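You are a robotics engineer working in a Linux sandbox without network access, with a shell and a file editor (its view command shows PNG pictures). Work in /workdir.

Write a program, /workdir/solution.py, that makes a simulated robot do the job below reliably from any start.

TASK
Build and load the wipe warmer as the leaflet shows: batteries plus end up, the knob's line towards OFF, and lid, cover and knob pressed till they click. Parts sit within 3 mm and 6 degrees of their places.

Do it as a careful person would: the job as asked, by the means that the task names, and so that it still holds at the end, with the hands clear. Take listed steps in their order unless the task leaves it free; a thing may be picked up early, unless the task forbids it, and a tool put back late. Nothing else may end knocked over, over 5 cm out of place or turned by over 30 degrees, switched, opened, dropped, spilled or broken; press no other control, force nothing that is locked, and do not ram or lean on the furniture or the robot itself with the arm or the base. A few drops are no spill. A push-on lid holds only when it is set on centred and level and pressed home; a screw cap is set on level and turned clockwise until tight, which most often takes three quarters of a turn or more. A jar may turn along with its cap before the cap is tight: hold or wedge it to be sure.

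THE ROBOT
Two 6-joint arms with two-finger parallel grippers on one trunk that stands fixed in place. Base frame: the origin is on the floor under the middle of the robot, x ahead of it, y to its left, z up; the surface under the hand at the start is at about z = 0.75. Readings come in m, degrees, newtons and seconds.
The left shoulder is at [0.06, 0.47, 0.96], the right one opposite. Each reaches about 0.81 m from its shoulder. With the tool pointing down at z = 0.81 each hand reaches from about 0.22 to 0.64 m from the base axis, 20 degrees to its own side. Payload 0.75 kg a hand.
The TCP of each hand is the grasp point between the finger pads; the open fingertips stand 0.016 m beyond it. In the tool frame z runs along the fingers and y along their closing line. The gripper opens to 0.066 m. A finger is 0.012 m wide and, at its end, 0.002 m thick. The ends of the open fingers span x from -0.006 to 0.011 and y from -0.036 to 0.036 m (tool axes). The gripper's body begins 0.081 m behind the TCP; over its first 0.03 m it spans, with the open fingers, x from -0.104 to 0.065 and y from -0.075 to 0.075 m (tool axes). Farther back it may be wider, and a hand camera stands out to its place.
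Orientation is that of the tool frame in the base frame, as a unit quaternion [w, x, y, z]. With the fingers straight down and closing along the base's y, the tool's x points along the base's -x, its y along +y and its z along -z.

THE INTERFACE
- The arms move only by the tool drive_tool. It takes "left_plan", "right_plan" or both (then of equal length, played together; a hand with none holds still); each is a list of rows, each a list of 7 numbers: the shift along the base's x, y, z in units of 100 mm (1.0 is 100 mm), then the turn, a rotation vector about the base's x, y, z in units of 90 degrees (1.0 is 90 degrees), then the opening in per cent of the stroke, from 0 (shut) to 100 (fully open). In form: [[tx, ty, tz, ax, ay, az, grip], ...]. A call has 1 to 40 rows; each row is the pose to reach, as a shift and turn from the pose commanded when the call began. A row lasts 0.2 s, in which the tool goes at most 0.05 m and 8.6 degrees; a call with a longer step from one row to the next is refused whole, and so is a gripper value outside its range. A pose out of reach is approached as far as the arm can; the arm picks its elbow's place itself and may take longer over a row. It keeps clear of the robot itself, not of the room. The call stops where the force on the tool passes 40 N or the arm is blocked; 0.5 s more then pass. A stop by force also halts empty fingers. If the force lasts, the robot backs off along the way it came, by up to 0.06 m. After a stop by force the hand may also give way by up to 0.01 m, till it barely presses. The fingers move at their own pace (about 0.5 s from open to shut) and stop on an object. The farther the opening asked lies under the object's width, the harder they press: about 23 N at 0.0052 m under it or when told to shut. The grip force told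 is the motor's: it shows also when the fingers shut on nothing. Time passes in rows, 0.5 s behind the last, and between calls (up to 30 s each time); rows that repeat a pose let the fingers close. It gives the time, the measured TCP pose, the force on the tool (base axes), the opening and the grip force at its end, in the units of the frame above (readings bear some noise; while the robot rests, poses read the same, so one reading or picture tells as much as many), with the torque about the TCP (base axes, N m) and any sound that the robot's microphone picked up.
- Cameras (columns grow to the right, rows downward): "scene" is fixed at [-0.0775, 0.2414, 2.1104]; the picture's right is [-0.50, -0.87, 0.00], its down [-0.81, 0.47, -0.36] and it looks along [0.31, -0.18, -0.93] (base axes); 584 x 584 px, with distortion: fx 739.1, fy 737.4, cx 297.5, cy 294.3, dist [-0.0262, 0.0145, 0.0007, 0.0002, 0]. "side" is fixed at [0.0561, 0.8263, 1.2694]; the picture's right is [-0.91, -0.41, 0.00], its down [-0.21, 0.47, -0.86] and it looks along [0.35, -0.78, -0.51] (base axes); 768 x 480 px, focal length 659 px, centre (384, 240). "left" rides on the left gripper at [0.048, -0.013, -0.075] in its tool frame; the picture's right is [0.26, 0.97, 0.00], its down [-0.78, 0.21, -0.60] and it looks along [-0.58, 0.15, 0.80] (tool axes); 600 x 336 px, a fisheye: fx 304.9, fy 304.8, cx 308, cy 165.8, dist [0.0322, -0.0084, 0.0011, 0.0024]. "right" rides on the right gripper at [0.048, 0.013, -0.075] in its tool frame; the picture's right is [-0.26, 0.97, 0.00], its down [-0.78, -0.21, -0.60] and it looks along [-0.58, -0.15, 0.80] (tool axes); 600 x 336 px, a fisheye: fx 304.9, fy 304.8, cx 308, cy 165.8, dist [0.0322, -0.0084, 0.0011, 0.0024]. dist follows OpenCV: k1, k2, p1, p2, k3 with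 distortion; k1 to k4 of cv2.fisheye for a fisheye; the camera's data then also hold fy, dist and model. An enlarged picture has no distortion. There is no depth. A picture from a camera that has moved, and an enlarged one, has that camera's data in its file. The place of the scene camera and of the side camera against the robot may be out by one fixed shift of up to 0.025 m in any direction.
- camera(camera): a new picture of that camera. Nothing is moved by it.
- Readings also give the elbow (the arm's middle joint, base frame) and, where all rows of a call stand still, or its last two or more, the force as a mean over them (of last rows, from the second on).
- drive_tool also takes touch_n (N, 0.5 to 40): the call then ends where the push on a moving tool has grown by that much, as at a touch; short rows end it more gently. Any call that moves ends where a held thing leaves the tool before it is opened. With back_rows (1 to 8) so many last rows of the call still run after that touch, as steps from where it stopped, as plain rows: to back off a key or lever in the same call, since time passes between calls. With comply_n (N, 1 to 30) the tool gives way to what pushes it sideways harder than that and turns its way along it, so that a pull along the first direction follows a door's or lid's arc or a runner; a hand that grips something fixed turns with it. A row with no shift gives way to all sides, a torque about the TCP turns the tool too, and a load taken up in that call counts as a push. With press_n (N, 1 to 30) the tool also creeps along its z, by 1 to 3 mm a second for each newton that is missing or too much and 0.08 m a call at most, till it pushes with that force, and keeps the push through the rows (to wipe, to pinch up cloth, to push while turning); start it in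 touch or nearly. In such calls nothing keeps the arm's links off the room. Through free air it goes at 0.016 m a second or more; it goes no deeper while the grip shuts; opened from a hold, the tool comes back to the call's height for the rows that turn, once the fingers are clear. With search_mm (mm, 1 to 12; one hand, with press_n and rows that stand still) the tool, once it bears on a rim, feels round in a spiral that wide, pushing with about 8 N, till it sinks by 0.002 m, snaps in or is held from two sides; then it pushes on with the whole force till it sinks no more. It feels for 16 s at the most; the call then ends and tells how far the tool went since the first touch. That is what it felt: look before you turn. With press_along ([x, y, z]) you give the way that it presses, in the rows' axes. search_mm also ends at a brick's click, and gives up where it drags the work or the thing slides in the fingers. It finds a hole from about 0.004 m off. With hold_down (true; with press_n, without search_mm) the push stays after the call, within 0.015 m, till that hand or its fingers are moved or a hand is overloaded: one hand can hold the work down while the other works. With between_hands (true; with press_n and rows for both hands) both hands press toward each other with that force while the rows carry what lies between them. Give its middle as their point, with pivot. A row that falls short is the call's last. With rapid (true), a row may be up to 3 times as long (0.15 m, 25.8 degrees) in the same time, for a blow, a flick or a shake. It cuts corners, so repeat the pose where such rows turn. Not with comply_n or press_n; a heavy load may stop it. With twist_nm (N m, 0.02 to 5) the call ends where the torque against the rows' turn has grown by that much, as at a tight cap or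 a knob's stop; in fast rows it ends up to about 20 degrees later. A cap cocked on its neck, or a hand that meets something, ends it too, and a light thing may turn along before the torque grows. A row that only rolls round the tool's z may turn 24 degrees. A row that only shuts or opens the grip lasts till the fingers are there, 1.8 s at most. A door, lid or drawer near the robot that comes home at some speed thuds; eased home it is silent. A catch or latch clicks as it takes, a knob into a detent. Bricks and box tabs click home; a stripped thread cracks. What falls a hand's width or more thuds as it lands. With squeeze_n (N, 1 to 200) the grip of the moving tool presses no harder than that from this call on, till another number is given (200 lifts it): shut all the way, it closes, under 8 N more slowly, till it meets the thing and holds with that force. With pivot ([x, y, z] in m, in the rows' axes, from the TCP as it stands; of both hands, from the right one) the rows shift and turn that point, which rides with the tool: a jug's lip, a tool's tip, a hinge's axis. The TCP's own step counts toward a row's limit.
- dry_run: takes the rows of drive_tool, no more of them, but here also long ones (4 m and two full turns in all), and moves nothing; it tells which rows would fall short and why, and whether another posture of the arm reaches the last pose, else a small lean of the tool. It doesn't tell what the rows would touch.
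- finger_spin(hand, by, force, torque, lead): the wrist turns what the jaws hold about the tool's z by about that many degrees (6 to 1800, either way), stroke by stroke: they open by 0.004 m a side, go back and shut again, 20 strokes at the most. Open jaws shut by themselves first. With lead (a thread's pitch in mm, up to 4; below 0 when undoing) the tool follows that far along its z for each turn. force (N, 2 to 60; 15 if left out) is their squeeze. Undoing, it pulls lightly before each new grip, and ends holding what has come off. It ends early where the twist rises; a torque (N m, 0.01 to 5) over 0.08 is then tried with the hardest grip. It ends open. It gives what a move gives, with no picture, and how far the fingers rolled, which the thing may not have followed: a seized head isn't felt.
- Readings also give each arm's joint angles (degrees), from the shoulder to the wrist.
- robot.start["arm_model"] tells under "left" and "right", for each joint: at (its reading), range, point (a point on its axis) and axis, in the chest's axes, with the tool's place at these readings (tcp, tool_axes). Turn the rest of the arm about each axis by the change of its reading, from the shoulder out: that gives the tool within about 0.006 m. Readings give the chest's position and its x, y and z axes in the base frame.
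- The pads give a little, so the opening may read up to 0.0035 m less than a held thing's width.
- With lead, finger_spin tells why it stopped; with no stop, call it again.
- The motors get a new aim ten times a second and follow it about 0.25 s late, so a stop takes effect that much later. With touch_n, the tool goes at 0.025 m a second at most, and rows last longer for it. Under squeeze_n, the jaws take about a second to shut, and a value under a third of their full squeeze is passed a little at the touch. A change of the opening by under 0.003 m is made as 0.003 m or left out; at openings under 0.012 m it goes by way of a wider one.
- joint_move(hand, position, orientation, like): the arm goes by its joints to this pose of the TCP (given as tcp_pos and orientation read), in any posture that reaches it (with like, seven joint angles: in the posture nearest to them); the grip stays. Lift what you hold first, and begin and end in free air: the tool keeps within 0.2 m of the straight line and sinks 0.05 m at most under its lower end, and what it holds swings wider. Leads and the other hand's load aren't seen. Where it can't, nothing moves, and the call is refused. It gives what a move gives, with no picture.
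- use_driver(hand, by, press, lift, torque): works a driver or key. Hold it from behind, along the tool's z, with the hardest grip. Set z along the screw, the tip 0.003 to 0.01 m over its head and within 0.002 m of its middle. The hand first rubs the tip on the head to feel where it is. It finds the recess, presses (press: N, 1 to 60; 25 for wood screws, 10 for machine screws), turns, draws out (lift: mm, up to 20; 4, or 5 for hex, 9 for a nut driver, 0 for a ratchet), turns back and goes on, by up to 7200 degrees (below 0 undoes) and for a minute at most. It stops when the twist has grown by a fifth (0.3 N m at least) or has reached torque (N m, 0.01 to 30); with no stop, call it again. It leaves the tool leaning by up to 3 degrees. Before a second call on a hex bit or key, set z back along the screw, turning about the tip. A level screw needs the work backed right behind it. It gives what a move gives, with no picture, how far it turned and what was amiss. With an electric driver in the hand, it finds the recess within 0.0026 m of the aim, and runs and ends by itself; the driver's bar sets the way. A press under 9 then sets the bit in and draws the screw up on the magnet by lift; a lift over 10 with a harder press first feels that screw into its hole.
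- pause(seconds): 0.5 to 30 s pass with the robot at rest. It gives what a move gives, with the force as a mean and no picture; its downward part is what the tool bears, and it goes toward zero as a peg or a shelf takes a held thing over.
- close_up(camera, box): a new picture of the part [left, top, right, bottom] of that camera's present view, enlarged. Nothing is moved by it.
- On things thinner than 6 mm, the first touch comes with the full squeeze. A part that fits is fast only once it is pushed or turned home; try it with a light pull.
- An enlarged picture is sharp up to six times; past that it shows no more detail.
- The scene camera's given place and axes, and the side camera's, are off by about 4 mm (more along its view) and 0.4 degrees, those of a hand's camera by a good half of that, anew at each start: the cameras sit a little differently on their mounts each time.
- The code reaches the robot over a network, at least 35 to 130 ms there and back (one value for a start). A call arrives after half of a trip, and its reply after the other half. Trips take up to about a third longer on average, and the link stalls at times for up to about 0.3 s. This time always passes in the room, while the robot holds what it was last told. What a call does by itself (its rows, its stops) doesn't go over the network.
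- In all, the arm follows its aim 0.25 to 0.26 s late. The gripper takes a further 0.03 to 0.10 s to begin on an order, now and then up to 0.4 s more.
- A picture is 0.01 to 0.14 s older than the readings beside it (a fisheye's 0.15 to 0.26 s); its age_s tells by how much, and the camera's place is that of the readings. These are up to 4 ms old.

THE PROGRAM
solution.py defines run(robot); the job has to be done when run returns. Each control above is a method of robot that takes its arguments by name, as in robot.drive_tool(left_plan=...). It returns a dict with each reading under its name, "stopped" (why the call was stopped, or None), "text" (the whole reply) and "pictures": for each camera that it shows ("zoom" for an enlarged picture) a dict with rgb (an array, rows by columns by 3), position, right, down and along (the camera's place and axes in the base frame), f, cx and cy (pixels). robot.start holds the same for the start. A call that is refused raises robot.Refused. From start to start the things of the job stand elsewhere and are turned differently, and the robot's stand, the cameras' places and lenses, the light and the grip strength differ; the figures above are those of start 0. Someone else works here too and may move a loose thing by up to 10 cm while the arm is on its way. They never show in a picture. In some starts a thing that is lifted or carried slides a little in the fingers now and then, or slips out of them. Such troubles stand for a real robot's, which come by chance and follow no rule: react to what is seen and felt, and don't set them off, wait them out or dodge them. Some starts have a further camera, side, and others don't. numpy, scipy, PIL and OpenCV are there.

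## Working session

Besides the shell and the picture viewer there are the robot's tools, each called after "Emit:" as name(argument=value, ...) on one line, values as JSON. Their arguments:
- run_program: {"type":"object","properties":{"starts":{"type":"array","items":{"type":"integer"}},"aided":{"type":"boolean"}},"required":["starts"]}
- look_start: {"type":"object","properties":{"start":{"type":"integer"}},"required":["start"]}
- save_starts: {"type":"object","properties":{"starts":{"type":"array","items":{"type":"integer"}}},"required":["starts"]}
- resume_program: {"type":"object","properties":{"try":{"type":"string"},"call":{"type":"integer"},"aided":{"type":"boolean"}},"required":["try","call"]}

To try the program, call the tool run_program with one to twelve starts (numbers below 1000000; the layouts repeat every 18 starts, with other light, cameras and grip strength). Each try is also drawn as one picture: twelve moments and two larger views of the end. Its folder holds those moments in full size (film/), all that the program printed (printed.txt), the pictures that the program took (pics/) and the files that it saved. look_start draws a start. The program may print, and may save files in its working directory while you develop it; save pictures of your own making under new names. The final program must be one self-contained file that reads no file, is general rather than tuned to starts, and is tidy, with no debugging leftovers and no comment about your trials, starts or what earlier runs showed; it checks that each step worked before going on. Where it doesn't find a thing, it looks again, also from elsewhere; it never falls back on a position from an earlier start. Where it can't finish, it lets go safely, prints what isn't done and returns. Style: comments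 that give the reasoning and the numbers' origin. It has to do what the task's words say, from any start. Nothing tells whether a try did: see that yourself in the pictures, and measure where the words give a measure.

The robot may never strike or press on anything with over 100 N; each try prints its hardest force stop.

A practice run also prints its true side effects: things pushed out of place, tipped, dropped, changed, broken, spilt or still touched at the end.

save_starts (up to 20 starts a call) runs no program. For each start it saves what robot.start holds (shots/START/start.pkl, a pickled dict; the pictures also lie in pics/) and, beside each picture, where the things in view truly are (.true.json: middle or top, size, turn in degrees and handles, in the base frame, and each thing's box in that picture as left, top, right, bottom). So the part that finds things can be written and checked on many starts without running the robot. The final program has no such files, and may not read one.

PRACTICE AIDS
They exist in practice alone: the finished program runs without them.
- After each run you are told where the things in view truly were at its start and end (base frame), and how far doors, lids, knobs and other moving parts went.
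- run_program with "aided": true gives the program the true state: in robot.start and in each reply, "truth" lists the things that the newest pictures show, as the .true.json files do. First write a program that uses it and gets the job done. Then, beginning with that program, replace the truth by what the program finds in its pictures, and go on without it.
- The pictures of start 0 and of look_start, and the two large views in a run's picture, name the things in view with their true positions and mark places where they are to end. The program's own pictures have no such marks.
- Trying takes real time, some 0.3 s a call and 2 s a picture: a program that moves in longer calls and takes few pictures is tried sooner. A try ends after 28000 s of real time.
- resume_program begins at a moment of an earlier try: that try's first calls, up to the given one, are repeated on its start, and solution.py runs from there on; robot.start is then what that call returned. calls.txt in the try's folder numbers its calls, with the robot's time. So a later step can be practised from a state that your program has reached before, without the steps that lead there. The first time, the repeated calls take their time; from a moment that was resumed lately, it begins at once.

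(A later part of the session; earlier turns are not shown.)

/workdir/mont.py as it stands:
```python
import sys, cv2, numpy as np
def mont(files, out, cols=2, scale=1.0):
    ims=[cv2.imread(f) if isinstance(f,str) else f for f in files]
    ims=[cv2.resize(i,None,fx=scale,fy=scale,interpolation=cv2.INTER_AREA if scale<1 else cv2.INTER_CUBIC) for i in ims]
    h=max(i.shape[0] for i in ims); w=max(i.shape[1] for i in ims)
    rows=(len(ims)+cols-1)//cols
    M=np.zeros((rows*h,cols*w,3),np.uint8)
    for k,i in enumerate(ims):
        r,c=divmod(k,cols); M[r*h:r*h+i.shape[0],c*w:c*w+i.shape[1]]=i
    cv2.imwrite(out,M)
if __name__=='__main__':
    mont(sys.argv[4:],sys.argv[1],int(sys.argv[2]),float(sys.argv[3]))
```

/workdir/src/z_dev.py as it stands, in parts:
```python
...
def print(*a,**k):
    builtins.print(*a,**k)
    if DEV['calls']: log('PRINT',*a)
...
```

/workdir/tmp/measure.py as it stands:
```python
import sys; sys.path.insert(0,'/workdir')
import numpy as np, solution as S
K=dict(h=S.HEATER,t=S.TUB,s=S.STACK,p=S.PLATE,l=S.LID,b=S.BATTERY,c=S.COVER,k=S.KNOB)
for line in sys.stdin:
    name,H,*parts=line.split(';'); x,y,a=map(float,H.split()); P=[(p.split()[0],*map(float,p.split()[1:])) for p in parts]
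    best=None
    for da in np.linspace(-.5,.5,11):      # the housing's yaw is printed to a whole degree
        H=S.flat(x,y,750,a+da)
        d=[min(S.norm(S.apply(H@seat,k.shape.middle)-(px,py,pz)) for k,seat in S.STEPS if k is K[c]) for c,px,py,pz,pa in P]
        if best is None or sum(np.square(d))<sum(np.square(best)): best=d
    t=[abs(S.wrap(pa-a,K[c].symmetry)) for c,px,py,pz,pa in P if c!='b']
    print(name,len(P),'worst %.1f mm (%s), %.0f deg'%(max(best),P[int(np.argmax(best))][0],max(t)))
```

Emit:
run_program(starts=[210,211,212,213,214,215,216,217,218,219,220,221])

```text
start 210: the program ran to its end; ended at 712 s after 342 calls; force stops 0; side effects: none; picture: runs/049_start210/film.png
truly, at the start (base frame, m): warmer housing middle [0.449, 0.006, 0.788], turned -25.0 degrees; heater plate middle [0.431, 0.318, 0.767], turned -98.0 degrees; twin tub middle [0.57, 0.299, 0.776], turned -98.0 degrees; wipe stack middle [0.413, 0.187, 0.769], turned -98.0 degrees; press plate middle [0.303, -0.454, 0.761], turned -101.0 degrees; wipe stack middle [0.552, 0.168, 0.769], turned -98.0 degrees; press plate middle [0.441, -0.481, 0.761], turned -101.0 degrees; battery middle [0.304, -0.263, 0.779], turned -101.0 degrees; battery middle [0.368, -0.275, 0.779], turned -101.0 degrees; warmer lid middle [0.468, -0.347, 0.77], turned -101.0 degrees; battery cover middle [0.322, -0.33, 0.764], turned -101.0 degrees; heat knob middle [0.31, -0.392, 0.763], turned -101.0 degrees; parts tray middle [0.388, -0.381, 0.757], turned -101.0 degrees; parts tray middle [0.494, 0.259, 0.757], turned -98.0 degrees; wet wipe middle [0.684, -0.359, 0.759], its own corners [[0.698, -0.342, 0.756], [0.736, -0.324, 0.753], [0.63, -0.398, 0.772],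 [0.636, -0.412, 0.75]], 27% lying open; wipe warmer leaflet middle [0.7, -0.073, 0.883], turned -98.0 degrees
truly, at the end (base frame, m): warmer housing middle [0.393, -0.052, 0.788], turned -17.0 degrees; heater plate middle [0.358, -0.041, 0.771], turned 163.0 degrees; twin tub middle [0.356, -0.042, 0.784], turned 163.0 degrees; wipe stack middle [0.324, -0.031, 0.781], turned 163.0 degrees; press plate middle [0.323, -0.032, 0.803], turned -16.0 degrees; wipe stack middle [0.39, -0.051, 0.781], turned 163.0 degrees; press plate middle [0.39, -0.051, 0.803], turned -17.0 degrees; battery middle [0.466, -0.069, 0.803], turned -88.0 degrees; battery middle [0.475, -0.04, 0.803], turned -101.0 degrees; warmer lid middle [0.357, -0.041, 0.824], turned -17.0 degrees; battery cover middle [0.471, -0.055, 0.824], turned -17.0 degrees; heat knob middle [0.455, -0.108, 0.823], turned -17.0 degrees
truly, parts that move: navy bottle lid turns from 0 (shut) to 150 (open) degrees: -0 at the start, -0 to -0 on the way, -0 at the end; navy bottle lid turns from 0 (shut) to 150 (open) degrees: -0 at the start, -0 to -0 on the way, -0 at the end; yellow bottle lid turns from 0 (shut) to 150 (open) degrees: -0 at the start, -0 to -0 on the way, -0 at the end; navy bottle lid turns from 0 (shut) to 150 (open) degrees: -0 at the start, -0 to -0 on the way, -0 at the end
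Press plate, attempt 1: the press plate is not where it was expected
The wipe warmer is built and loaded.

start 211: the program ran to its end; ended at 663 s after 338 calls; force stops 1, the hardest at 42 N; side effects: none; picture: runs/049_start211/film.png
truly, at the start (base frame, m): warmer housing middle [0.404, -0.032, 0.788], turned -94.0 degrees; heater plate middle [0.401, 0.319, 0.767], turned -95.0 degrees; twin tub middle [0.54, 0.305, 0.776], turned -95.0 degrees; wipe stack middle [0.389, 0.187, 0.769], turned -95.0 degrees; press plate middle [0.303, -0.428, 0.761], turned -98.0 degrees; wipe stack middle [0.528, 0.174, 0.769], turned -95.0 degrees; press plate middle [0.442, -0.447, 0.761], turned -98.0 degrees; battery middle [0.295, -0.237, 0.779], turned -98.0 degrees; battery middle [0.359, -0.246, 0.779], turned -98.0 degrees; warmer lid middle [0.463, -0.313, 0.77], turned -98.0 degrees; battery cover middle [0.316, -0.302, 0.764], turned -98.0 degrees; heat knob middle [0.307, -0.365, 0.763], turned -98.0 degrees; parts tray middle [0.385, -0.35, 0.757], turned -98.0 degrees; wet wipe middle [0.683, -0.347, 0.759], its own corners [[0.696, -0.329, 0.756], [0.733, -0.31, 0.753], [0.63, -0.389, 0.772], [0.637, -0.402, 0.75]], 27% lying open; parts tray middle [0.466, 0.262, 0.757], turned -95.0 degrees; navy bottle lid middle [0.791, -0.437, 0.922], turned to -0.0 degrees (shut 0.0, open 150.0)
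truly, at the end (base frame, m): warmer housing middle [0.404, -0.032, 0.788], turned -94.0 degrees; heater plate middle [0.407, 0.005, 0.771], turned -94.0 degrees; twin tub middle [0.407, 0.005, 0.784], turned -94.0 degrees; wipe stack middle [0.41, 0.04, 0.781], turned -94.0 degrees; press plate middle [0.404, -0.03, 0.803], turned -94.0 degrees; wipe stack middle [0.404, -0.029, 0.781], turned -94.0 degrees; press plate middle [0.408, 0.039, 0.803], turned -94.0 degrees; battery middle [0.403, -0.107, 0.803], turned -100.0 degrees; battery middle [0.434, -0.109, 0.803], turned -129.0 degrees; warmer lid middle [0.407, 0.006, 0.824], turned -94.0 degrees; battery cover middle [0.418, -0.108, 0.824], turned -94.0 degrees; heat knob middle [0.362, -0.104, 0.823], turned -94.0 degrees
truly, parts that move: navy bottle lid turns from 0 (shut) to 150 (open) degrees: -0 at the start, -0 to -0 on the way, -0 at the end; navy bottle lid turns from 0 (shut) to 150 (open) degrees: -0 at the start, -0 to -0 on the way, -0 at the end; navy bottle lid turns from 0 (shut) to 150 (open) degrees: -0 at the start, -0 to -0 on the way, -0 at the end; yellow bottle lid turns from 0 (shut) to 150 (open) degrees: -0 at the start, -0 to -0 on the way, -0 at the end
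Battery, attempt 1: stopped in row 12 (right hand): the force on the tool passed its limit at 42 N (the readings are from after the stop); the commanded pose is now the measured one
The wipe warmer is built and loaded.

start 212: the program ran to its end; ended at 773 s after 401 calls; force stops 0; side effects: none; picture: runs/049_start212/film.png
truly, at the start (base frame, m): warmer housing middle [0.528, -0.046, 0.788], turned -98.0 degrees; heater plate middle [0.489, 0.31, 0.767], turned -103.0 degrees; twin tub middle [0.628, 0.306, 0.776], turned 163.0 degrees; wipe stack middle [0.459, 0.182, 0.769], turned -103.0 degrees; press plate middle [0.346, -0.399, 0.761], turned -103.0 degrees; wipe stack middle [0.595, 0.149, 0.769], turned -103.0 degrees; press plate middle [0.483, -0.43, 0.761], turned -103.0 degrees; battery middle [0.353, -0.208, 0.779], turned -103.0 degrees; battery middle [0.417, -0.222, 0.779], turned -103.0 degrees; warmer lid middle [0.515, -0.297, 0.77], turned -103.0 degrees; battery cover middle [0.369, -0.275, 0.764], turned -103.0 degrees; heat knob middle [0.355, -0.336, 0.763], turned -103.0 degrees; parts tray middle [0.434, -0.328, 0.757], turned -103.0 degrees; parts tray middle [0.546, 0.245, 0.757], turned -103.0 degrees; wipe warmer leaflet middle [0.746, -0.119, 0.883], turned -101.0 degrees
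truly, at the end (base frame, m): warmer housing middle [0.384, -0.03, 0.788], turned -97.0 degrees; heater plate middle [0.389, 0.008, 0.771], turned -97.0 degrees; twin tub middle [0.388, 0.009, 0.784], turned 83.0 degrees; wipe stack middle [0.392, 0.045, 0.781], turned -97.0 degrees; press plate middle [0.384, -0.026, 0.803], turned -97.0 degrees; wipe stack middle [0.383, -0.025, 0.781], turned -97.0 degrees; press plate middle [0.393, 0.044, 0.803], turned -97.0 degrees; battery middle [0.38, -0.105, 0.803], turned -96.0 degrees; battery middle [0.41, -0.108, 0.803], turned 49.0 degrees; warmer lid middle [0.389, 0.008, 0.824], turned -97.0 degrees; battery cover middle [0.395, -0.106, 0.824], turned -97.0 degrees; heat knob middle [0.339, -0.099, 0.823], turned -97.0 degrees
truly, parts that move: yellow bottle lid turns from 0 (shut) to 150 (open) degrees: -0 at the start, -0 to -0 on the way, -0 at the end; cream bottle lid turns from 0 (shut) to 150 (open) degrees: -0 at the start, -0 to -0 on the way, -0 at the end; navy bottle lid turns from 0 (shut) to 150 (open) degrees: -0 at the start, -0 to -0 on the way, -0 at the end
Battery, attempt 1: the battery is not where it was expected
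The wipe warmer is built and loaded.

start 213: the program ran to its end; ended at 595 s after 317 calls; force stops 0; side effects: none; picture: runs/049_start213/film.png
truly, at the start (base frame, m): warmer housing middle [0.374, 0.023, 0.788], turned -38.0 degrees; heater plate middle [0.356, 0.365, 0.767], turned -95.0 degrees; twin tub middle [0.495, 0.352, 0.776], turned -95.0 degrees; wipe stack middle [0.345, 0.233, 0.769], turned -95.0 degrees; press plate middle [0.266, -0.413, 0.761], turned -97.0 degrees; wipe stack middle [0.484, 0.221, 0.769], turned -95.0 degrees; press plate middle [0.405, -0.431, 0.761], turned -97.0 degrees; battery middle [0.256, -0.222, 0.779], turned -97.0 degrees; battery middle [0.321, -0.23, 0.779], turned -97.0 degrees; warmer lid middle [0.425, -0.296, 0.77], turned -97.0 degrees; battery cover middle [0.278, -0.287, 0.764], turned -97.0 degrees; heat knob middle [0.27, -0.35, 0.763], turned -97.0 degrees; parts tray middle [0.347, -0.335, 0.757], turned -97.0 degrees; wipe warmer leaflet middle [0.646, -0.024, 0.883], turned -95.0 degrees; parts tray middle [0.421, 0.309, 0.757], turned -95.0 degrees; wet wipe middle [0.643, -0.299, 0.759], its own corners [[0.656, -0.281, 0.756], [0.693, -0.261, 0.753], [0.591, -0.341, 0.772], [0.598, -0.354, 0.75]], 27% lying open
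truly, at the end (base frame, m): warmer housing middle [0.374, 0.023, 0.788], turned -38.0 degrees; heater plate middle [0.344, 0.047, 0.771], turned 142.0 degrees; twin tub middle [0.345, 0.046, 0.784], turned 142.0 degrees; wipe stack middle [0.373, 0.026, 0.781], turned 142.0 degrees; press plate middle [0.372, 0.025, 0.803], turned -39.0 degrees; wipe stack middle [0.318, 0.069, 0.781], turned 142.0 degrees; press plate middle [0.317, 0.068, 0.803], turned -38.0 degrees; battery middle [0.455, 0.005, 0.803], turned -97.0 degrees; battery middle [0.436, -0.018, 0.803], turned -95.0 degrees; warmer lid middle [0.344, 0.047, 0.824], turned -38.0 degrees; battery cover middle [0.446, -0.007, 0.824], turned -38.0 degrees; heat knob middle [0.411, -0.051, 0.823], turned -38.0 degrees
truly, parts that move: yellow bottle lid turns from 0 (shut) to 150 (open) degrees: -0 at the start, -0 to -0 on the way, -0 at the end; navy bottle lid turns from 0 (shut) to 150 (open) degrees: -0 at the start, -0 to -0 on the way, -0 at the end
The wipe warmer is built and loaded.

start 214: the program ran to its end; ended at 656 s after 329 calls; force stops 0; side effects: none; picture: runs/049_start214/film.png
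truly, at the start (base frame, m): warmer housing middle [0.402, 0.018, 0.788], turned -32.0 degrees; heater plate middle [0.351, 0.35, 0.767], turned -90.0 degrees; twin tub middle [0.491, 0.35, 0.776], turned -90.0 degrees; wipe stack middle [0.351, 0.218, 0.769], turned -90.0 degrees; press plate middle [0.333, -0.363, 0.761], turned -88.0 degrees; wipe stack middle [0.491, 0.218, 0.769], turned -90.0 degrees; press plate middle [0.473, -0.358, 0.761], turned -88.0 degrees; battery middle [0.291, -0.176, 0.779], turned -88.0 degrees; battery middle [0.356, -0.174, 0.779], turned -88.0 degrees; warmer lid middle [0.47, -0.222, 0.77], turned -88.0 degrees; battery cover middle [0.323, -0.237, 0.764], turned -88.0 degrees; heat knob middle [0.325, -0.3, 0.763], turned -88.0 degrees; parts tray middle [0.421, 0.3, 0.757], turned -90.0 degrees; parts tray middle [0.399, -0.272, 0.757], turned -88.0 degrees; wipe warmer leaflet middle [0.67, 0.0, 0.883], turned -90.0 degrees
truly, at the end (base frame, m): warmer housing middle [0.402, 0.018, 0.788], turned -32.0 degrees; heater plate middle [0.37, 0.039, 0.771], turned 148.0 degrees; twin tub middle [0.369, 0.038, 0.784], turned 148.0 degrees; wipe stack middle [0.399, 0.02, 0.781], turned 148.0 degrees; press plate middle [0.341, 0.056, 0.803], turned -32.0 degrees; wipe stack middle [0.34, 0.058, 0.781], turned 148.0 degrees; press plate middle [0.4, 0.02, 0.803], turned -32.0 degrees; battery middle [0.483, 0.007, 0.803], turned -88.0 degrees; battery middle [0.468, -0.018, 0.803], turned -67.0 degrees; warmer lid middle [0.37, 0.038, 0.824], turned -32.0 degrees; battery cover middle [0.476, -0.005, 0.824], turned -33.0 degrees; heat knob middle [0.446, -0.052, 0.823], turned -32.0 degrees
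truly, parts that move: yellow bottle lid turns from 0 (shut) to 150 (open) degrees: -0 at the start, -0 to -0 on the way, -0 at the end; navy bottle lid turns from 0 (shut) to 150 (open) degrees: -0 at the start, -0 to -0 on the way, -0 at the end
Battery cover, attempt 1: the battery cover is not where it was expected
The wipe warmer is built and loaded.

start 215: the program ran to its end; ended at 588 s after 325 calls; force stops 0; side effects: none; picture: runs/049_start215/film.png
truly, at the start (base frame, m): warmer housing middle [0.41, 0.1, 0.788], turned -78.0 degrees; heater plate middle [0.314, 0.409, 0.767], turned -80.0 degrees; twin tub middle [0.452, 0.432, 0.776], turned -80.0 degrees; wipe stack middle [0.337, 0.278, 0.769], turned -80.0 degrees; press plate middle [0.425, -0.354, 0.761], turned -79.0 degrees; wipe stack middle [0.475, 0.302, 0.769], turned -80.0 degrees; press plate middle [0.563, -0.328, 0.761], turned -79.0 degrees; battery middle [0.356, -0.176, 0.779], turned -79.0 degrees; battery middle [0.42, -0.164, 0.779], turned -79.0 degrees; warmer lid middle [0.54, -0.194, 0.77], turned -79.0 degrees; battery cover middle [0.397, -0.231, 0.764], turned -79.0 degrees; heat knob middle [0.409, -0.293, 0.763], turned -79.0 degrees; parts tray middle [0.478, -0.254, 0.757], turned -79.0 degrees; parts tray middle [0.392, 0.371, 0.757], turned -80.0 degrees; wipe warmer leaflet middle [0.689, 0.118, 0.883], turned -80.0 degrees; wet wipe middle [0.761, -0.16, 0.759], its own corners [[0.77, -0.139, 0.756], [0.8, -0.111, 0.753], [0.721, -0.214, 0.772], [0.732, -0.225, 0.75]], 27% lying open
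truly, at the end (base frame, m): warmer housing middle [0.358, -0.006, 0.788], turned -78.0 degrees; heater plate middle [0.35, 0.031, 0.771], turned -78.0 degrees; twin tub middle [0.35, 0.031, 0.784], turned -77.0 degrees; wipe stack middle [0.357, -0.002, 0.781], turned -77.0 degrees; press plate middle [0.341, 0.065, 0.803], turned -78.0 degrees; wipe stack middle [0.343, 0.064, 0.781], turned -78.0 degrees; press plate middle [0.358, -0.002, 0.803], turned -78.0 degrees; battery middle [0.408, -0.071, 0.803], turned -92.0 degrees; battery middle [0.378, -0.078, 0.803], turned -75.0 degrees; warmer lid middle [0.349, 0.031, 0.824], turned -78.0 degrees; battery cover middle [0.393, -0.075, 0.824], turned -78.0 degrees; heat knob middle [0.338, -0.087, 0.823], turned -78.0 degrees
truly, parts that move: yellow bottle lid turns from 0 (shut) to 150 (open) degrees: -0 at the start, -0 to -0 on the way, -0 at the end
The wipe warmer is built and loaded.

start 216: the program ran to its end; ended at 919 s after 410 calls; force stops 0; side effects: none; picture: runs/049_start216/film.png
truly, at the start (base frame, m): warmer housing middle [0.378, 0.006, 0.788], turned 6.0 degrees; heater plate middle [0.353, 0.368, 0.767], turned -93.0 degrees; twin tub middle [0.473, 0.36, 0.776], turned 89.0 degrees; wipe stack middle [0.345, 0.236, 0.769], turned -93.0 degrees; press plate middle [0.288, -0.33, 0.761], turned -98.0 degrees; wipe stack middle [0.485, 0.228, 0.769], turned -93.0 degrees; press plate middle [0.426, -0.35, 0.761], turned -98.0 degrees; battery middle [0.281, -0.139, 0.779], turned -98.0 degrees; battery middle [0.345, -0.148, 0.779], turned -98.0 degrees; warmer lid middle [0.448, -0.216, 0.77], turned -98.0 degrees; battery cover middle [0.301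, -0.204, 0.764], turned -98.0 degrees; heat knob middle [0.292, -0.267, 0.763], turned -98.0 degrees; parts tray middle [0.37, -0.253, 0.757], turned -98.0 degrees; parts tray middle [0.42, 0.314, 0.757], turned -93.0 degrees; wipe warmer leaflet middle [0.658, -0.01, 0.883], turned -94.0 degrees; wet wipe middle [0.659, -0.287, 0.759], its own corners [[0.671, -0.269, 0.756], [0.707, -0.248, 0.753], [0.607, -0.331, 0.772], [0.615, -0.344, 0.75]], 27% lying open
truly, at the end (base frame, m): warmer housing middle [0.333, -0.033, 0.788], turned -6.0 degrees; heater plate middle [0.295, -0.03, 0.771], turned 174.0 degrees; twin tub middle [0.295, -0.029, 0.784], turned -6.0 degrees; wipe stack middle [0.331, -0.032, 0.781], turned 174.0 degrees; press plate middle [0.331, -0.032, 0.803], turned -6.0 degrees; wipe stack middle [0.261, -0.026, 0.781], turned 174.0 degrees; press plate middle [0.26, -0.026, 0.803], turned -6.0 degrees; battery middle [0.408, -0.037, 0.803], turned -111.0 degrees; battery middle [0.411, -0.007, 0.803], turned -120.0 degrees; warmer lid middle [0.295, -0.029, 0.824], turned -6.0 degrees; battery cover middle [0.41, -0.021, 0.824], turned -6.0 degrees; heat knob middle [0.404, -0.077, 0.823], turned -6.0 degrees
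truly, parts that move: navy bottle lid turns from 0 (shut) to 150 (open) degrees: -0 at the start, -0 to -0 on the way, -0 at the end; yellow bottle lid turns from 0 (shut) to 150 (open) degrees: -0 at the start, -0 to -0 on the way, -0 at the end; cream bottle lid turns from 0 (shut) to 150 (open) degrees: -0 at the start, -0 to -0 on the way, -0 at the end
Heater plate, attempt 1: stopped in row 8 (left hand): the held thing left the tool; the commanded pose is now the measured one
Heater plate, attempt 2: the heater plate is not where it was expected
Wipe stack, attempt 1: stopped in row 7 (left hand): the held thing left the tool; the commanded pose is now the measured one
The wipe warmer is built and loaded.

start 217: the program ran to its end; ended at 767 s after 401 calls; force stops 0; side effects: none; picture: runs/049_start217/film.png
truly, at the start (base frame, m): warmer housing middle [0.411, 0.016, 0.788], turned 108.0 degrees; heater plate middle [0.305, 0.369, 0.767], turned -90.0 degrees; twin tub middle [0.445, 0.368, 0.776], turned -90.0 degrees; wipe stack middle [0.305, 0.237, 0.769], turned -90.0 degrees; press plate middle [0.315, -0.377, 0.761], turned -92.0 degrees; wipe stack middle [0.445, 0.236, 0.769], turned -90.0 degrees; press plate middle [0.454, -0.382, 0.761], turned -92.0 degrees; battery middle [0.287, -0.188, 0.779], turned -92.0 degrees; battery middle [0.352, -0.19, 0.779], turned -92.0 degrees; warmer lid middle [0.462, -0.246, 0.77], turned -92.0 degrees; battery cover middle [0.314, -0.251, 0.764], turned -92.0 degrees; heat knob middle [0.312, -0.314, 0.763], turned -92.0 degrees; parts tray middle [0.388, -0.292, 0.757], turned -92.0 degrees; parts tray middle [0.375, 0.319, 0.757], turned -90.0 degrees; wipe warmer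 leaflet middle [0.646, 0.025, 0.883], turned -88.0 degrees; wet wipe middle [0.678, -0.261, 0.759], its own corners [[0.689, -0.241, 0.756], [0.723, -0.217, 0.753], [0.631, -0.308, 0.772], [0.64, -0.321, 0.75]], 27% lying open
truly, at the end (base frame, m): warmer housing middle [0.337, 0.017, 0.788], turned 176.0 degrees; heater plate middle [0.375, 0.014, 0.771], turned 176.0 degrees; twin tub middle [0.374, 0.015, 0.784], turned 176.0 degrees; wipe stack middle [0.34, 0.017, 0.781], turned 176.0 degrees; press plate middle [0.34, 0.018, 0.803], turned -4.0 degrees; wipe stack middle [0.408, 0.013, 0.781], turned 176.0 degrees; press plate middle [0.41, 0.012, 0.803], turned -4.0 degrees; battery middle [0.26, -0.012, 0.803], turned -92.0 degrees; battery middle [0.261, 0.017, 0.803], turned -83.0 degrees; warmer lid middle [0.375, 0.015, 0.824], turned -4.0 degrees; battery cover middle [0.261, 0.003, 0.824], turned -4.0 degrees; heat knob middle [0.265, 0.059, 0.823], turned 176.0 degrees
truly, parts that move: yellow bottle lid turns from 0 (shut) to 150 (open) degrees: -0 at the start, -0 to -0 on the way, -0 at the end
The wipe warmer is built and loaded.

start 218: the program ran to its end; ended at 877 s after 466 calls; force stops 0; side effects: none; picture: runs/049_start218/film.png
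truly, at the start (base frame, m): warmer housing middle [0.458, 0.069, 0.788], turned 38.0 degrees; heater plate middle [0.324, 0.425, 0.767], turned -77.0 degrees; twin tub middle [0.461, 0.456, 0.776], turned -77.0 degrees; wipe stack middle [0.353, 0.296, 0.769], turned -77.0 degrees; press plate middle [0.483, -0.307, 0.761], turned -76.0 degrees; wipe stack middle [0.49, 0.327, 0.769], turned -77.0 degrees; press plate middle [0.619, -0.273, 0.761], turned -76.0 degrees; battery middle [0.403, -0.134, 0.779], turned -76.0 degrees; battery middle [0.466, -0.118, 0.779], turned -76.0 degrees; warmer lid middle [0.587, -0.141, 0.77], turned -76.0 degrees; battery cover middle [0.447, -0.186, 0.764], turned -76.0 degrees; heat knob middle [0.463, -0.248, 0.763], turned -76.0 degrees; parts tray middle [0.529, -0.205, 0.757], turned -76.0 degrees; parts tray middle [0.404, 0.392, 0.757], turned -77.0 degrees; wipe warmer leaflet middle [0.713, 0.154, 0.883], turned -77.0 degrees
truly, at the end (base frame, m): warmer housing middle [0.438, 0.038, 0.788], turned 170.0 degrees; heater plate middle [0.476, 0.031, 0.771], turned -10.0 degrees; twin tub middle [0.475, 0.031, 0.784], turned -10.0 degrees; wipe stack middle [0.442, 0.036, 0.781], turned -10.0 degrees; press plate middle [0.509, 0.024, 0.803], turned -10.0 degrees; wipe stack middle [0.51, 0.024, 0.781], turned -10.0 degrees; press plate middle [0.442, 0.037, 0.803], turned -10.0 degrees; battery middle [0.363, 0.047, 0.803], turned -61.0 degrees; battery middle [0.358, 0.017, 0.803], turned -81.0 degrees; warmer lid middle [0.475, 0.032, 0.824], turned -10.0 degrees; battery cover middle [0.36, 0.032, 0.824], turned -10.0 degrees; heat knob middle [0.37, 0.087, 0.823], turned 170.0 degrees
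truly, parts that move: yellow bottle lid turns from 0 (shut) to 150 (open) degrees: -0 at the start, -0 to -0 on the way, -0 at the end; cream bottle lid turns from 0 (shut) to 150 (open) degrees: -0 at the start, -0 to -0 on the way, -0 at the end; navy bottle lid turns from 0 (shut) to 150 (open) degrees: -0 at the start, -0 to -0 on the way, -0 at the end
Lid, attempt 1: stopped in row 8 (right hand): the held thing left the tool; the commanded pose is now the measured one
The wipe warmer is built and loaded.

start 219: the program ran to its end; ended at 937 s after 427 calls; force stops 0; side effects: none; picture: runs/049_start219/film.png
truly, at the start (base frame, m): warmer housing middle [0.374, 0.049, 0.788], turned 114.0 degrees; heater plate middle [0.264, 0.38, 0.767], turned -83.0 degrees; twin tub middle [0.403, 0.396, 0.776], turned -83.0 degrees; wipe stack middle [0.279, 0.249, 0.769], turned -83.0 degrees; press plate middle [0.334, -0.327, 0.761], turned -84.0 degrees; wipe stack middle [0.418, 0.265, 0.769], turned -83.0 degrees; press plate middle [0.473, -0.311, 0.761], turned -84.0 degrees; battery middle [0.278, -0.144, 0.779], turned -84.0 degrees; battery middle [0.343, -0.137, 0.779], turned -84.0 degrees; warmer lid middle [0.46, -0.176, 0.77], turned -84.0 degrees; battery cover middle [0.315, -0.202, 0.764], turned -84.0 degrees; heat knob middle [0.322, -0.265, 0.763], turned -84.0 degrees; parts tray middle [0.339, 0.339, 0.757], turned -83.0 degrees; wipe warmer leaflet middle [0.622, 0.069, 0.883], turned -83.0 degrees; parts tray middle [0.394, -0.231, 0.757], turned -84.0 degrees; yellow bottle lid middle [0.753, 0.141, 0.907], turned to -0.0 degrees (shut 0.0, open 150.0)
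truly, at the end (base frame, m): warmer housing middle [0.314, 0.045, 0.788], turned 137.0 degrees; heater plate middle [0.341, 0.02, 0.771], turned -42.0 degrees; twin tub middle [0.342, 0.02, 0.784], turned -42.0 degrees; wipe stack middle [0.317, 0.044, 0.781], turned 137.0 degrees; press plate middle [0.316, 0.042, 0.803], turned -42.0 degrees; wipe stack middle [0.368, -0.004, 0.781], turned 137.0 degrees; press plate middle [0.367, -0.004, 0.803], turned -43.0 degrees; battery middle [0.235, 0.071, 0.803], turned -77.0 degrees; battery middle [0.255, 0.092, 0.803], turned -54.0 degrees; warmer lid middle [0.341, 0.02, 0.824], turned -43.0 degrees; battery cover middle [0.245, 0.082, 0.824], turned -43.0 degrees; heat knob middle [0.283, 0.123, 0.823], turned 137.0 degrees
truly, parts that move: yellow bottle lid turns from 0 (shut) to 150 (open) degrees: -0 at the start, -0 to -0 on the way, -0 at the end; navy bottle lid turns from 0 (shut) to 150 (open) degrees: -0 at the start, -0 to -0 on the way, -0 at the end
Twin tub, attempt 1: stopped in row 20 (left hand): the held thing left the tool; the commanded pose is now the measured one
Lid, attempt 1: the lid is not where it was expected
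Knob, attempt 1: the knob sticks 6 mm over its seat
The wipe warmer is built and loaded.

start 220: the program ran to its end; ended at 717 s after 356 calls; force stops 0; side effects: none; picture: runs/049_start220/film.png
truly, at the start (base frame, m): warmer housing middle [0.44, -0.064, 0.788], turned 8.0 degrees; heater plate middle [0.486, 0.306, 0.767], turned -106.0 degrees; twin tub middle [0.621, 0.267, 0.776], turned -106.0 degrees; wipe stack middle [0.45, 0.179, 0.769], turned -106.0 degrees; press plate middle [0.302, -0.447, 0.761], turned -107.0 degrees; wipe stack middle [0.585, 0.14, 0.769], turned -106.0 degrees; press plate middle [0.435, -0.488, 0.761], turned -107.0 degrees; battery middle [0.324, -0.257, 0.779], turned -107.0 degrees; battery middle [0.386, -0.276, 0.779], turned -107.0 degrees; warmer lid middle [0.477, -0.359, 0.77], turned -107.0 degrees; battery cover middle [0.334, -0.325, 0.764], turned -107.0 degrees; heat knob middle [0.315, -0.385, 0.763], turned -107.0 degrees; parts tray middle [0.394, -0.384, 0.757], turned -107.0 degrees; wet wipe middle [0.678, -0.426, 0.759], its own corners [[0.694, -0.411, 0.756], [0.733, -0.397, 0.753], [0.62, -0.46, 0.772], [0.625, -0.475, 0.75]], 27% lying open; parts tray middle [0.54, 0.239, 0.757], turned -106.0 degrees; navy bottle lid middle [0.773, -0.531, 0.922], turned to -0.0 degrees (shut 0.0, open 150.0)
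truly, at the end (base frame, m): warmer housing middle [0.394, -0.075, 0.788], turned -15.0 degrees; heater plate middle [0.358, -0.065, 0.771], turned 165.0 degrees; twin tub middle [0.358, -0.064, 0.784], turned 165.0 degrees; wipe stack middle [0.323, -0.055, 0.781], turned 165.0 degrees; press plate middle [0.392, -0.073, 0.803], turned -15.0 degrees; wipe stack middle [0.391, -0.073, 0.781], turned 164.0 degrees; press plate middle [0.325, -0.054, 0.803], turned -15.0 degrees; battery middle [0.468, -0.089, 0.803], turned -116.0 degrees; battery middle [0.476, -0.061, 0.803], turned -116.0 degrees; warmer lid middle [0.358, -0.065, 0.824], turned -15.0 degrees; battery cover middle [0.472, -0.075, 0.824], turned -15.0 degrees; heat knob middle [0.457, -0.129, 0.823], turned -15.0 degrees
truly, parts that move: navy bottle lid turns from 0 (shut) to 150 (open) degrees: -0 at the start, -0 to -0 on the way, -0 at the end; cream bottle lid turns from 0 (shut) to 150 (open) degrees: -0 at the start, -0 to -0 on the way, -0 at the end
The wipe warmer is built and loaded.

start 221: the program ran to its end; ended at 759 s after 405 calls; force stops 0; side effects: none; picture: runs/049_start221/film.png
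truly, at the start (base frame, m): warmer housing middle [0.482, -0.053, 0.788], turned -69.0 degrees; heater plate middle [0.455, 0.295, 0.767], turned -100.0 degrees; twin tub middle [0.592, 0.271, 0.776], turned -100.0 degrees; wipe stack middle [0.432, 0.165, 0.769], turned -100.0 degrees; press plate middle [0.328, -0.411, 0.761], turned -100.0 degrees; wipe stack middle [0.57, 0.141, 0.769], turned -100.0 degrees; press plate middle [0.466, -0.434, 0.761], turned -100.0 degrees; battery middle [0.325, -0.22, 0.779], turned -100.0 degrees; battery middle [0.389, -0.231, 0.779], turned -100.0 degrees; warmer lid middle [0.491, -0.301, 0.77], turned -100.0 degrees; battery cover middle [0.344, -0.286, 0.764], turned -100.0 degrees; heat knob middle [0.334, -0.348, 0.763], turned -100.0 degrees; parts tray middle [0.412, -0.336, 0.757], turned -100.0 degrees; parts tray middle [0.515, 0.234, 0.757], turned -100.0 degrees; wipe warmer leaflet middle [0.71, -0.104, 0.883], turned -100.0 degrees; wet wipe middle [0.685, -0.39, 0.759], its own corners [[0.7, -0.373, 0.756], [0.738, -0.357, 0.753], [0.629, -0.427, 0.772], [0.636, -0.441, 0.75]], 27% lying open
truly, at the end (base frame, m): warmer housing middle [0.381, -0.046, 0.788], turned -99.0 degrees; heater plate middle [0.388, -0.01, 0.771], turned -99.0 degrees; twin tub middle [0.387, -0.009, 0.784], turned -99.0 degrees; wipe stack middle [0.392, 0.026, 0.781], turned -99.0 degrees; press plate middle [0.394, 0.026, 0.803], turned -99.0 degrees; wipe stack middle [0.382, -0.043, 0.781], turned -99.0 degrees; press plate middle [0.38, -0.044, 0.803], turned -100.0 degrees; battery middle [0.404, -0.126, 0.803], turned -131.0 degrees; battery middle [0.375, -0.121, 0.803], turned -86.0 degrees; warmer lid middle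 [0.387, -0.009, 0.824], turned -99.0 degrees; battery cover middle [0.389, -0.124, 0.824], turned -99.0 degrees; heat knob middle [0.334, -0.115, 0.823], turned -99.0 degrees
truly, parts that move: yellow bottle lid turns from 0 (shut) to 150 (open) degrees: -0 at the start, -0 to -0 on the way, -0 at the end; cream bottle lid turns from 0 (shut) to 150 (open) degrees: -0 at the start, -0 to -0 on the way, -0 at the end
Battery, attempt 1: stopped in row 7 (right hand): the held thing left the tool; the commanded pose is now the measured one
The wipe warmer is built and loaded.
```

```bash
cd /workdir && cp solution.py bak/final_049.py && cp -r src bak/src_049 && python3 tmp/measure.py <<'E'
210;393 -52 -17;h 358 -41 771 163;t 356 -42 784 163;s 324 -31 781 163;p 323 -32 803 -16;s 390 -51 781 163;p 390 -51 803 -17;b 466 -69 803 0;b 475 -40 803 0;l 357 -41 824 -17;c 471 -55 824 -17;k 455 -108 823 -17
211;404 -32 -94;h 407 5 771 -94;t 407 5 784 -94;s 410 40 781 -94;p 404 -30 803 -94;s 404 -29 781 -94;p 408 39 803 -94;b 403 -107 803 0;b 434 -109 803 0;l 407 6 824 -94;c 418 -108 824 -94;k 362 -104 823 -94
212;384 -30 -97;h 389 8 771 -97;t 388 9 784 83;s 392 45 781 -97;p 384 -26 803 -97;s 383 -25 781 -97;p 393 44 803 -97;b 380 -105 803 0;b 410 -108 803 0;l 389 8 824 -97;c 395 -106 824 -97;k 339 -99 823 -97
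213;374 23 -38;h 344 47 771 142;t 345 46 784 142;s 373 26 781 142;p 372 25 803 -39;s 318 69 781 142;p 317 68 803 -38;b 455 5 803 0;b 436 -18 803 0;l 344 47 824 -38;c 446 -7 824 -38;k 411 -51 823 -38
214;402 18 -32;h 370 39 771 148;t 369 38 784 148;s 399 20 781 148;p 341 56 803 -32;s 340 58 781 148;p 400 20 803 -32;b 483 7 803 0;b 468 -18 803 0;l 370 38 824 -32;c 476 -5 824 -33;k 446 -52 823 -32
215;358 -6 -78;h 350 31 771 -78;t 350 31 784 -77;s 357 -2 781 -77;p 341 65 803 -78;s 343 64 781 -78;p 358 -2 803 -78;b 408 -71 803 0;b 378 -78 803 0;l 349 31 824 -78;c 393 -75 824 -78;k 338 -87 823 -78
216;333 -33 -6;h 295 -30 771 174;t 295 -29 784 -6;s 331 -32 781 174;p 331 -32 803 -6;s 261 -26 781 174;p 260 -26 803 -6;b 408 -37 803 0;b 411 -7 803 0;l 295 -29 824 -6;c 410 -21 824 -6;k 404 -77 823 -6
217;337 17 176;h 375 14 771 176;t 374 15 784 176;s 340 17 781 176;p 340 18 803 -4;s 408 13 781 176;p 410 12 803 -4;b 260 -12 803 0;b 261 17 803 0;l 375 15 824 -4;c 261 3 824 -4;k 265 59 823 176
218;438 38 170;h 476 31 771 -10;t 475 31 784 -10;s 442 36 781 -10;p 509 24 803 -10;s 510 24 781 -10;p 442 37 803 -10;b 363 47 803 0;b 358 17 803 0;l 475 32 824 -10;c 360 32 824 -10;k 370 87 823 170
219;314 45 137;h 341 20 771 -42;t 342 20 784 -42;s 317 44 781 137;p 316 42 803 -42;s 368 -4 781 137;p 367 -4 803 -43;b 235 71 803 0;b 255 92 803 0;l 341 20 824 -43;c 245 82 824 -43;k 283 123 823 137
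220;394 -75 -15;h 358 -65 771 165;t 358 -64 784 165;s 323 -55 781 165;p 392 -73 803 -15;s 391 -73 781 164;p 325 -54 803 -15;b 468 -89 803 0;b 476 -61 803 0;l 358 -65 824 -15;c 472 -75 824 -15;k 457 -129 823 -15
221;381 -46 -99;h 388 -10 771 -99;t 387 -9 784 -99;s 392 26 781 -99;p 394 26 803 -99;s 382 -43 781 -99;p 380 -44 803 -100;b 404 -126 803 0;b 375 -121 803 0;l 387 -9 824 -99;c 389 -124 824 -99;k 334 -115 823 -99
E
grep -v "drive_tool$\|close_up$" runs/049_start211/calls.txt; cat tmp/bycall.py; grep -n "Someone\|yaw\|turned" /dev/null; grep -v "drive_tool$\|close_up$" runs/049_start219/calls.txt
```

```text
210 11 worst 1.4 mm (h), 1 deg
211 11 worst 2.4 mm (p), 0 deg
212 11 worst 2.6 mm (s), 0 deg
213 11 worst 2.0 mm (s), 1 deg
214 11 worst 1.4 mm (p), 1 deg
215 11 worst 1.6 mm (s), 1 deg
216 11 worst 1.2 mm (s), 0 deg
217 11 worst 2.3 mm (s), 0 deg
218 11 worst 1.9 mm (s), 0 deg
219 11 worst 1.4 mm (s), 1 deg
220 11 worst 2.1 mm (p), 1 deg
221 11 worst 1.8 mm (h), 1 deg
1 2.5 s joint_move
2 5.0 s joint_move
216 451.2 s joint_move
217 452.1 s joint_move
import sys,glob,cv2,json
sys.path.insert(0,'/workdir')
from mont import mont
d=sys.argv[1]; lo,hi=int(sys.argv[2]),int(sys.argv[3])
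calls=[l.split() for l in open(d+'/calls.txt') if 'close_up' in l]
pics=sorted(glob.glob(d+'/pics/*_zoom.png'))
assert len(calls)==len(pics),(len(calls),len(pics))
ims=[]
for c,p in zip(calls,pics):
    if lo<=int(c[0])<=hi:
        im=cv2.imread(p); s=520/im.shape[1]
        if im.shape[0]*s>260: s=260/im.shape[0]
        im=cv2.resize(im,None,fx=s,fy=s,interpolation=cv2.INTER_AREA)
        cv2.putText(im,f'c{c[0]} {c[1]}s',(4,16),0,.55,(0,255,255),2); ims.append(im)
        print(c[0],p[-12:],json.load(open(p[:-3]+'json'))['position'])
mont(ims,sys.argv[4],int(sys.argv[5]) if len(sys.argv)>5 else 3,float(sys.argv[6]) if len(sys.argv)>6 else 1.0)
1 1.9 s joint_move
2 3.6 s joint_move
68 182.6 s joint_move
69 183.4 s joint_move
116 321.3 s pause
120 324.3 s pause
130 332.2 s pause
```

```bash
cd /workdir && sed -n 196,240p runs/049_start211/calls.txt | tr '\n' ';' | sed 's/drive_tool/d/g; s/close_up/PIC/g'; echo; python3 tmp/bycall.py runs/049_start211 196 245 tmp/s211.png 5 1.15
```

```text
196 404.7 s d;197 406.1 s d;198 408.1 s d;199 409.6 s d;200 409.7 s PIC;201 411.5 s d;202 413.1 s d;203 414.7 s d;204 416.3 s d;205 417.5 s d;206 419.5 s d;207 420.9 s d;208 422.2 s d;209 422.3 s PIC;210 427.3 s d;211 427.4 s PIC;212 430.7 s d;213 435.9 s d;214 436.0 s PIC;215 448.1 s PIC;216 451.2 s joint_move;217 452.1 s joint_move;218 452.2 s PIC;219 453.9 s PIC;220 460.2 s d;221 460.3 s PIC;222 462.5 s d;223 462.6 s PIC;224 464.8 s d;225 464.9 s PIC;226 483.3 s d;227 483.3 s PIC;228 486.4 s d;229 487.8 s d;230 487.9 s PIC;231 489.1 s d;232 491.3 s d;233 494.7 s d;234 494.8 s PIC;235 497.6 s d;236 497.7 s PIC;237 499.4 s d;238 502.2 s d;239 503.8 s d;240 505.3 s d;
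200 236_zoom.png [0.3499, 0.0237, 0.9108]
209 245_zoom.png [0.3498, 0.0204, 0.9612]
211 247_zoom.png [0.255, -0.2551, 0.9441]
214 251_zoom.png [0.0673, -0.0613, 1.8182]
215 252_zoom.png [0.0673, -0.0613, 1.8182]
218 255_zoom.png [0.0673, -0.0613, 1.8182]
219 256_zoom.png [0.0673, -0.0613, 1.8182]
221 259_zoom.png [0.2926, -0.1927, 0.987]
223 261_zoom.png [0.3426, -0.2585, 1.0054]
225 263_zoom.png [0.3912, -0.3256, 0.9861]
227 266_zoom.png [0.2782, -0.2816, 0.9395]
230 269_zoom.png [0.2799, -0.281, 0.88]
234 273_zoom.png [0.3699, -0.1332, 0.9715]
236 275_zoom.png [0.3679, -0.1336, 0.9546]
```

View /workdir/tmp/s211.png

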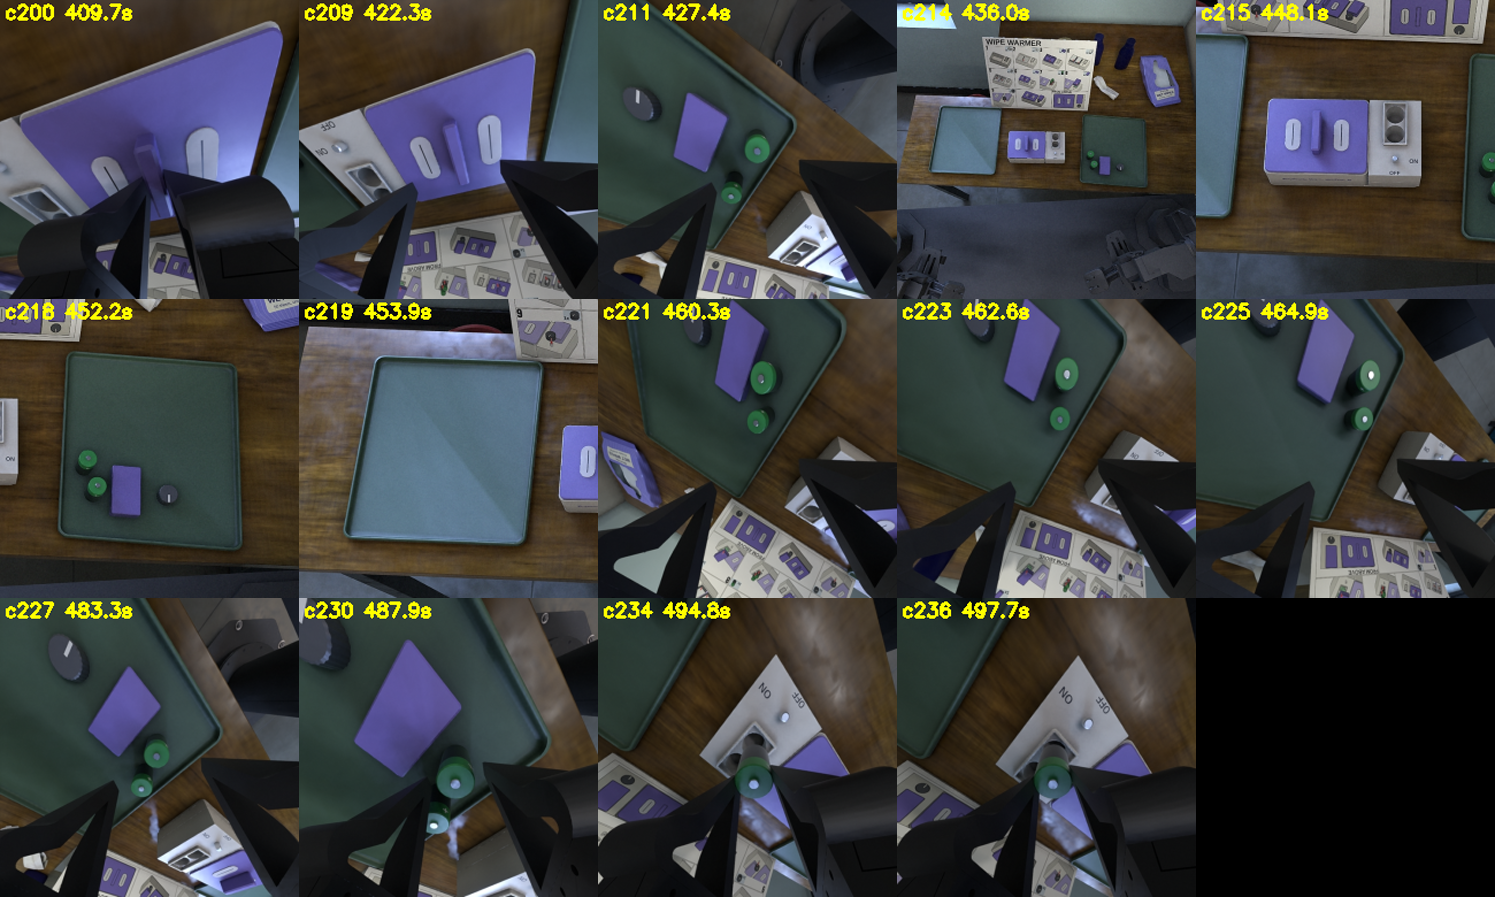

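```bash
cd /workdir && cat > solution.py <<'E'
def run(robot):
    def show(r):
        print(r["t"], r.get("right_tcp_pos"), r.get("right_orientation"), [(t["centre"], t["tilt"]) for t in r["truth"] if t["name"] == "battery"])
    show(robot.start)
    robot.pause(seconds=2)
    show(robot.camera(camera="right"))
E
python3 tmp/bycall.py runs/049_start219 362 427 tmp/s219.png 6 1.0 | tr '\n' ';'; sed -n 362,427p runs/049_start219/calls.txt | tr '\n' ';' | sed 's/drive_tool/d/g; s/close_up/PIC/g'
```

```text
375 418_zoom.png [-0.112, 0.0115, 1.4844];376 419_zoom.png [-0.112, 0.0115, 1.4844];377 421_zoom.png [-0.112, 0.0115, 1.4844];378 422_zoom.png [-0.112, 0.0115, 1.4844];380 424_zoom.png [0.2539, -0.2109, 0.9896];382 426_zoom.png [0.3056, -0.276, 1.0065];384 428_zoom.png [0.3573, -0.3423, 0.9907];386 430_zoom.png [0.3015, -0.2504, 0.9188];388 432_zoom.png [0.3014, -0.2504, 0.8619];393 438_zoom.png [0.3033, 0.1299, 0.9623];395 440_zoom.png [0.3034, 0.1281, 0.9359];414 459_zoom.png [0.3052, 0.1276, 0.9214];416 461_zoom.png [0.3062, 0.1277, 0.9212];418 463_zoom.png [0.3066, 0.1274, 0.9208];425 470_zoom.png [0.3057, 0.127, 0.9746];362 783.6 s d;363 785.8 s d;364 787.6 s d;365 789.2 s d;366 790.8 s d;367 793.1 s d;368 801.8 s d;369 803.7 s d;370 806.1 s d;371 807.5 s d;372 808.7 s d;373 810.9 s d;374 816.6 s d;375 816.7 s PIC;376 833.4 s PIC;377 837.4 s PIC;378 838.1 s PIC;379 843.8 s d;380 843.9 s PIC;381 846.1 s d;382 846.2 s PIC;383 848.4 s d;384 848.4 s PIC;385 865.2 s d;386 865.2 s PIC;387 868.1 s d;388 868.1 s PIC;389 869.8 s d;390 872.0 s d;391 880.6 s d;392 882.3 s d;393 882.4 s PIC;394 884.7 s d;395 884.8 s PIC;396 886.6 s d;397 887.9 s d;398 889.3 s d;399 890.7 s d;400 892.7 s d;401 894.3 s d;402 895.6 s d;403 897.0 s d;404 899.2 s d;405 901.0 s d;406 902.4 s d;407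 903.8 s d;408 905.1 s d;409 906.5 s d;410 908.7 s d;411 910.5 s d;412 912.0 s d;413 913.6 s d;414 913.7 s PIC;415 915.5 s d;416 915.6 s PIC;417 917.3 s d;418 917.4 s PIC;419 919.2 s d;420 920.8 s d;421 921.9 s d;422 923.7 s d;423 925.1 s d;424 926.3 s d;425 926.3 s PIC;426 935.1 s d;427 936.7 s d;
```

Emit:
resume_program(try="049_start211", call=211, aided=true)

```text
start 211: the program crashed; ended at 430 s after 2 calls; force stops 0; side effects: none; picture: runs/050_start211/film.png
truly, at the start (base frame, m): warmer housing middle [0.404, -0.032, 0.788], turned -94.0 degrees; heater plate middle [0.401, 0.319, 0.767], turned -95.0 degrees; twin tub middle [0.54, 0.305, 0.776], turned -95.0 degrees; wipe stack middle [0.389, 0.187, 0.769], turned -95.0 degrees; press plate middle [0.303, -0.428, 0.761], turned -98.0 degrees; wipe stack middle [0.528, 0.174, 0.769], turned -95.0 degrees; press plate middle [0.442, -0.447, 0.761], turned -98.0 degrees; battery middle [0.295, -0.237, 0.779], turned -98.0 degrees; battery middle [0.359, -0.246, 0.779], turned -98.0 degrees; warmer lid middle [0.463, -0.313, 0.77], turned -98.0 degrees; battery cover middle [0.316, -0.302, 0.764], turned -98.0 degrees; heat knob middle [0.307, -0.365, 0.763], turned -98.0 degrees; parts tray middle [0.385, -0.35, 0.757], turned -98.0 degrees; wet wipe middle [0.683, -0.347, 0.759], its own corners [[0.696, -0.329, 0.756], [0.733, -0.31, 0.753], [0.63, -0.389, 0.772], [0.637, -0.402, 0.75]], 27% lying open; parts tray middle [0.466, 0.262, 0.757], turned -95.0 degrees; navy bottle lid middle [0.791, -0.437, 0.922], turned to -0.0 degrees (shut 0.0, open 150.0)
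truly, at the end (base frame, m): warmer housing middle [0.404, -0.032, 0.788], turned -94.0 degrees; heater plate middle [0.407, 0.005, 0.771], turned -94.0 degrees; twin tub middle [0.407, 0.005, 0.784], turned -94.0 degrees; wipe stack middle [0.41, 0.04, 0.781], turned -94.0 degrees; press plate middle [0.404, -0.03, 0.803], turned -94.0 degrees; wipe stack middle [0.404, -0.029, 0.781], turned -94.0 degrees; press plate middle [0.408, 0.039, 0.803], turned -94.0 degrees; battery middle [0.295, -0.237, 0.779], turned -98.0 degrees; battery middle [0.359, -0.246, 0.779], turned -98.0 degrees; warmer lid middle [0.406, 0.006, 0.824], turned -94.0 degrees; battery cover middle [0.316, -0.302, 0.764], turned -98.0 degrees; heat knob middle [0.307, -0.365, 0.763], turned -98.0 degrees; parts tray middle [0.385, -0.35, 0.757], turned -98.0 degrees; wet wipe middle [0.683, -0.347, 0.759], its own corners [[0.696, -0.329, 0.756], [0.733, -0.31, 0.753], [0.63, -0.389, 0.772], [0.637, -0.402, 0.75]], 27% lying open; wipe warmer leaflet middle [0.686, -0.06, 0.883], turned -95.0 degrees
truly, parts that move: navy bottle lid turns from 0 (shut) to 150 (open) degrees: -0 at the start, -0 to -0 on the way, -0 at the end; navy bottle lid turns from 0 (shut) to 150 (open) degrees: -0 at the start, -0 to -0 on the way, -0 at the end; navy bottle lid turns from 0 (shut) to 150 (open) degrees: -0 at the start, -0 to -0 on the way, -0 at the end; yellow bottle lid turns from 0 (shut) to 150 (open) degrees: -0 at the start, -0 to -0 on the way, -0 at the end
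427.4 [0.302, -0.2333, 0.8691] [0.012, -0.33, 0.944, 0.012] [([0.295, -0.237, 0.779], 0), ([0.359, -0.246, 0.779], 0)]
Traceback (most recent call last):
  File "solution.py", line 6, in run
    show(robot.camera(camera="right"))
    ~~~~^^^^^^^^^^^^^^^^^^^^^^^^^^^^^^
  File "solution.py", line 3, in show
    print(r["t"], r.get("right_tcp_pos"), r.get("right_orientation"), [(t["centre"], t["tilt"]) for t in r["truth"] if t["name"] == "battery"])
          ~^^^^^
KeyError: 't'
```

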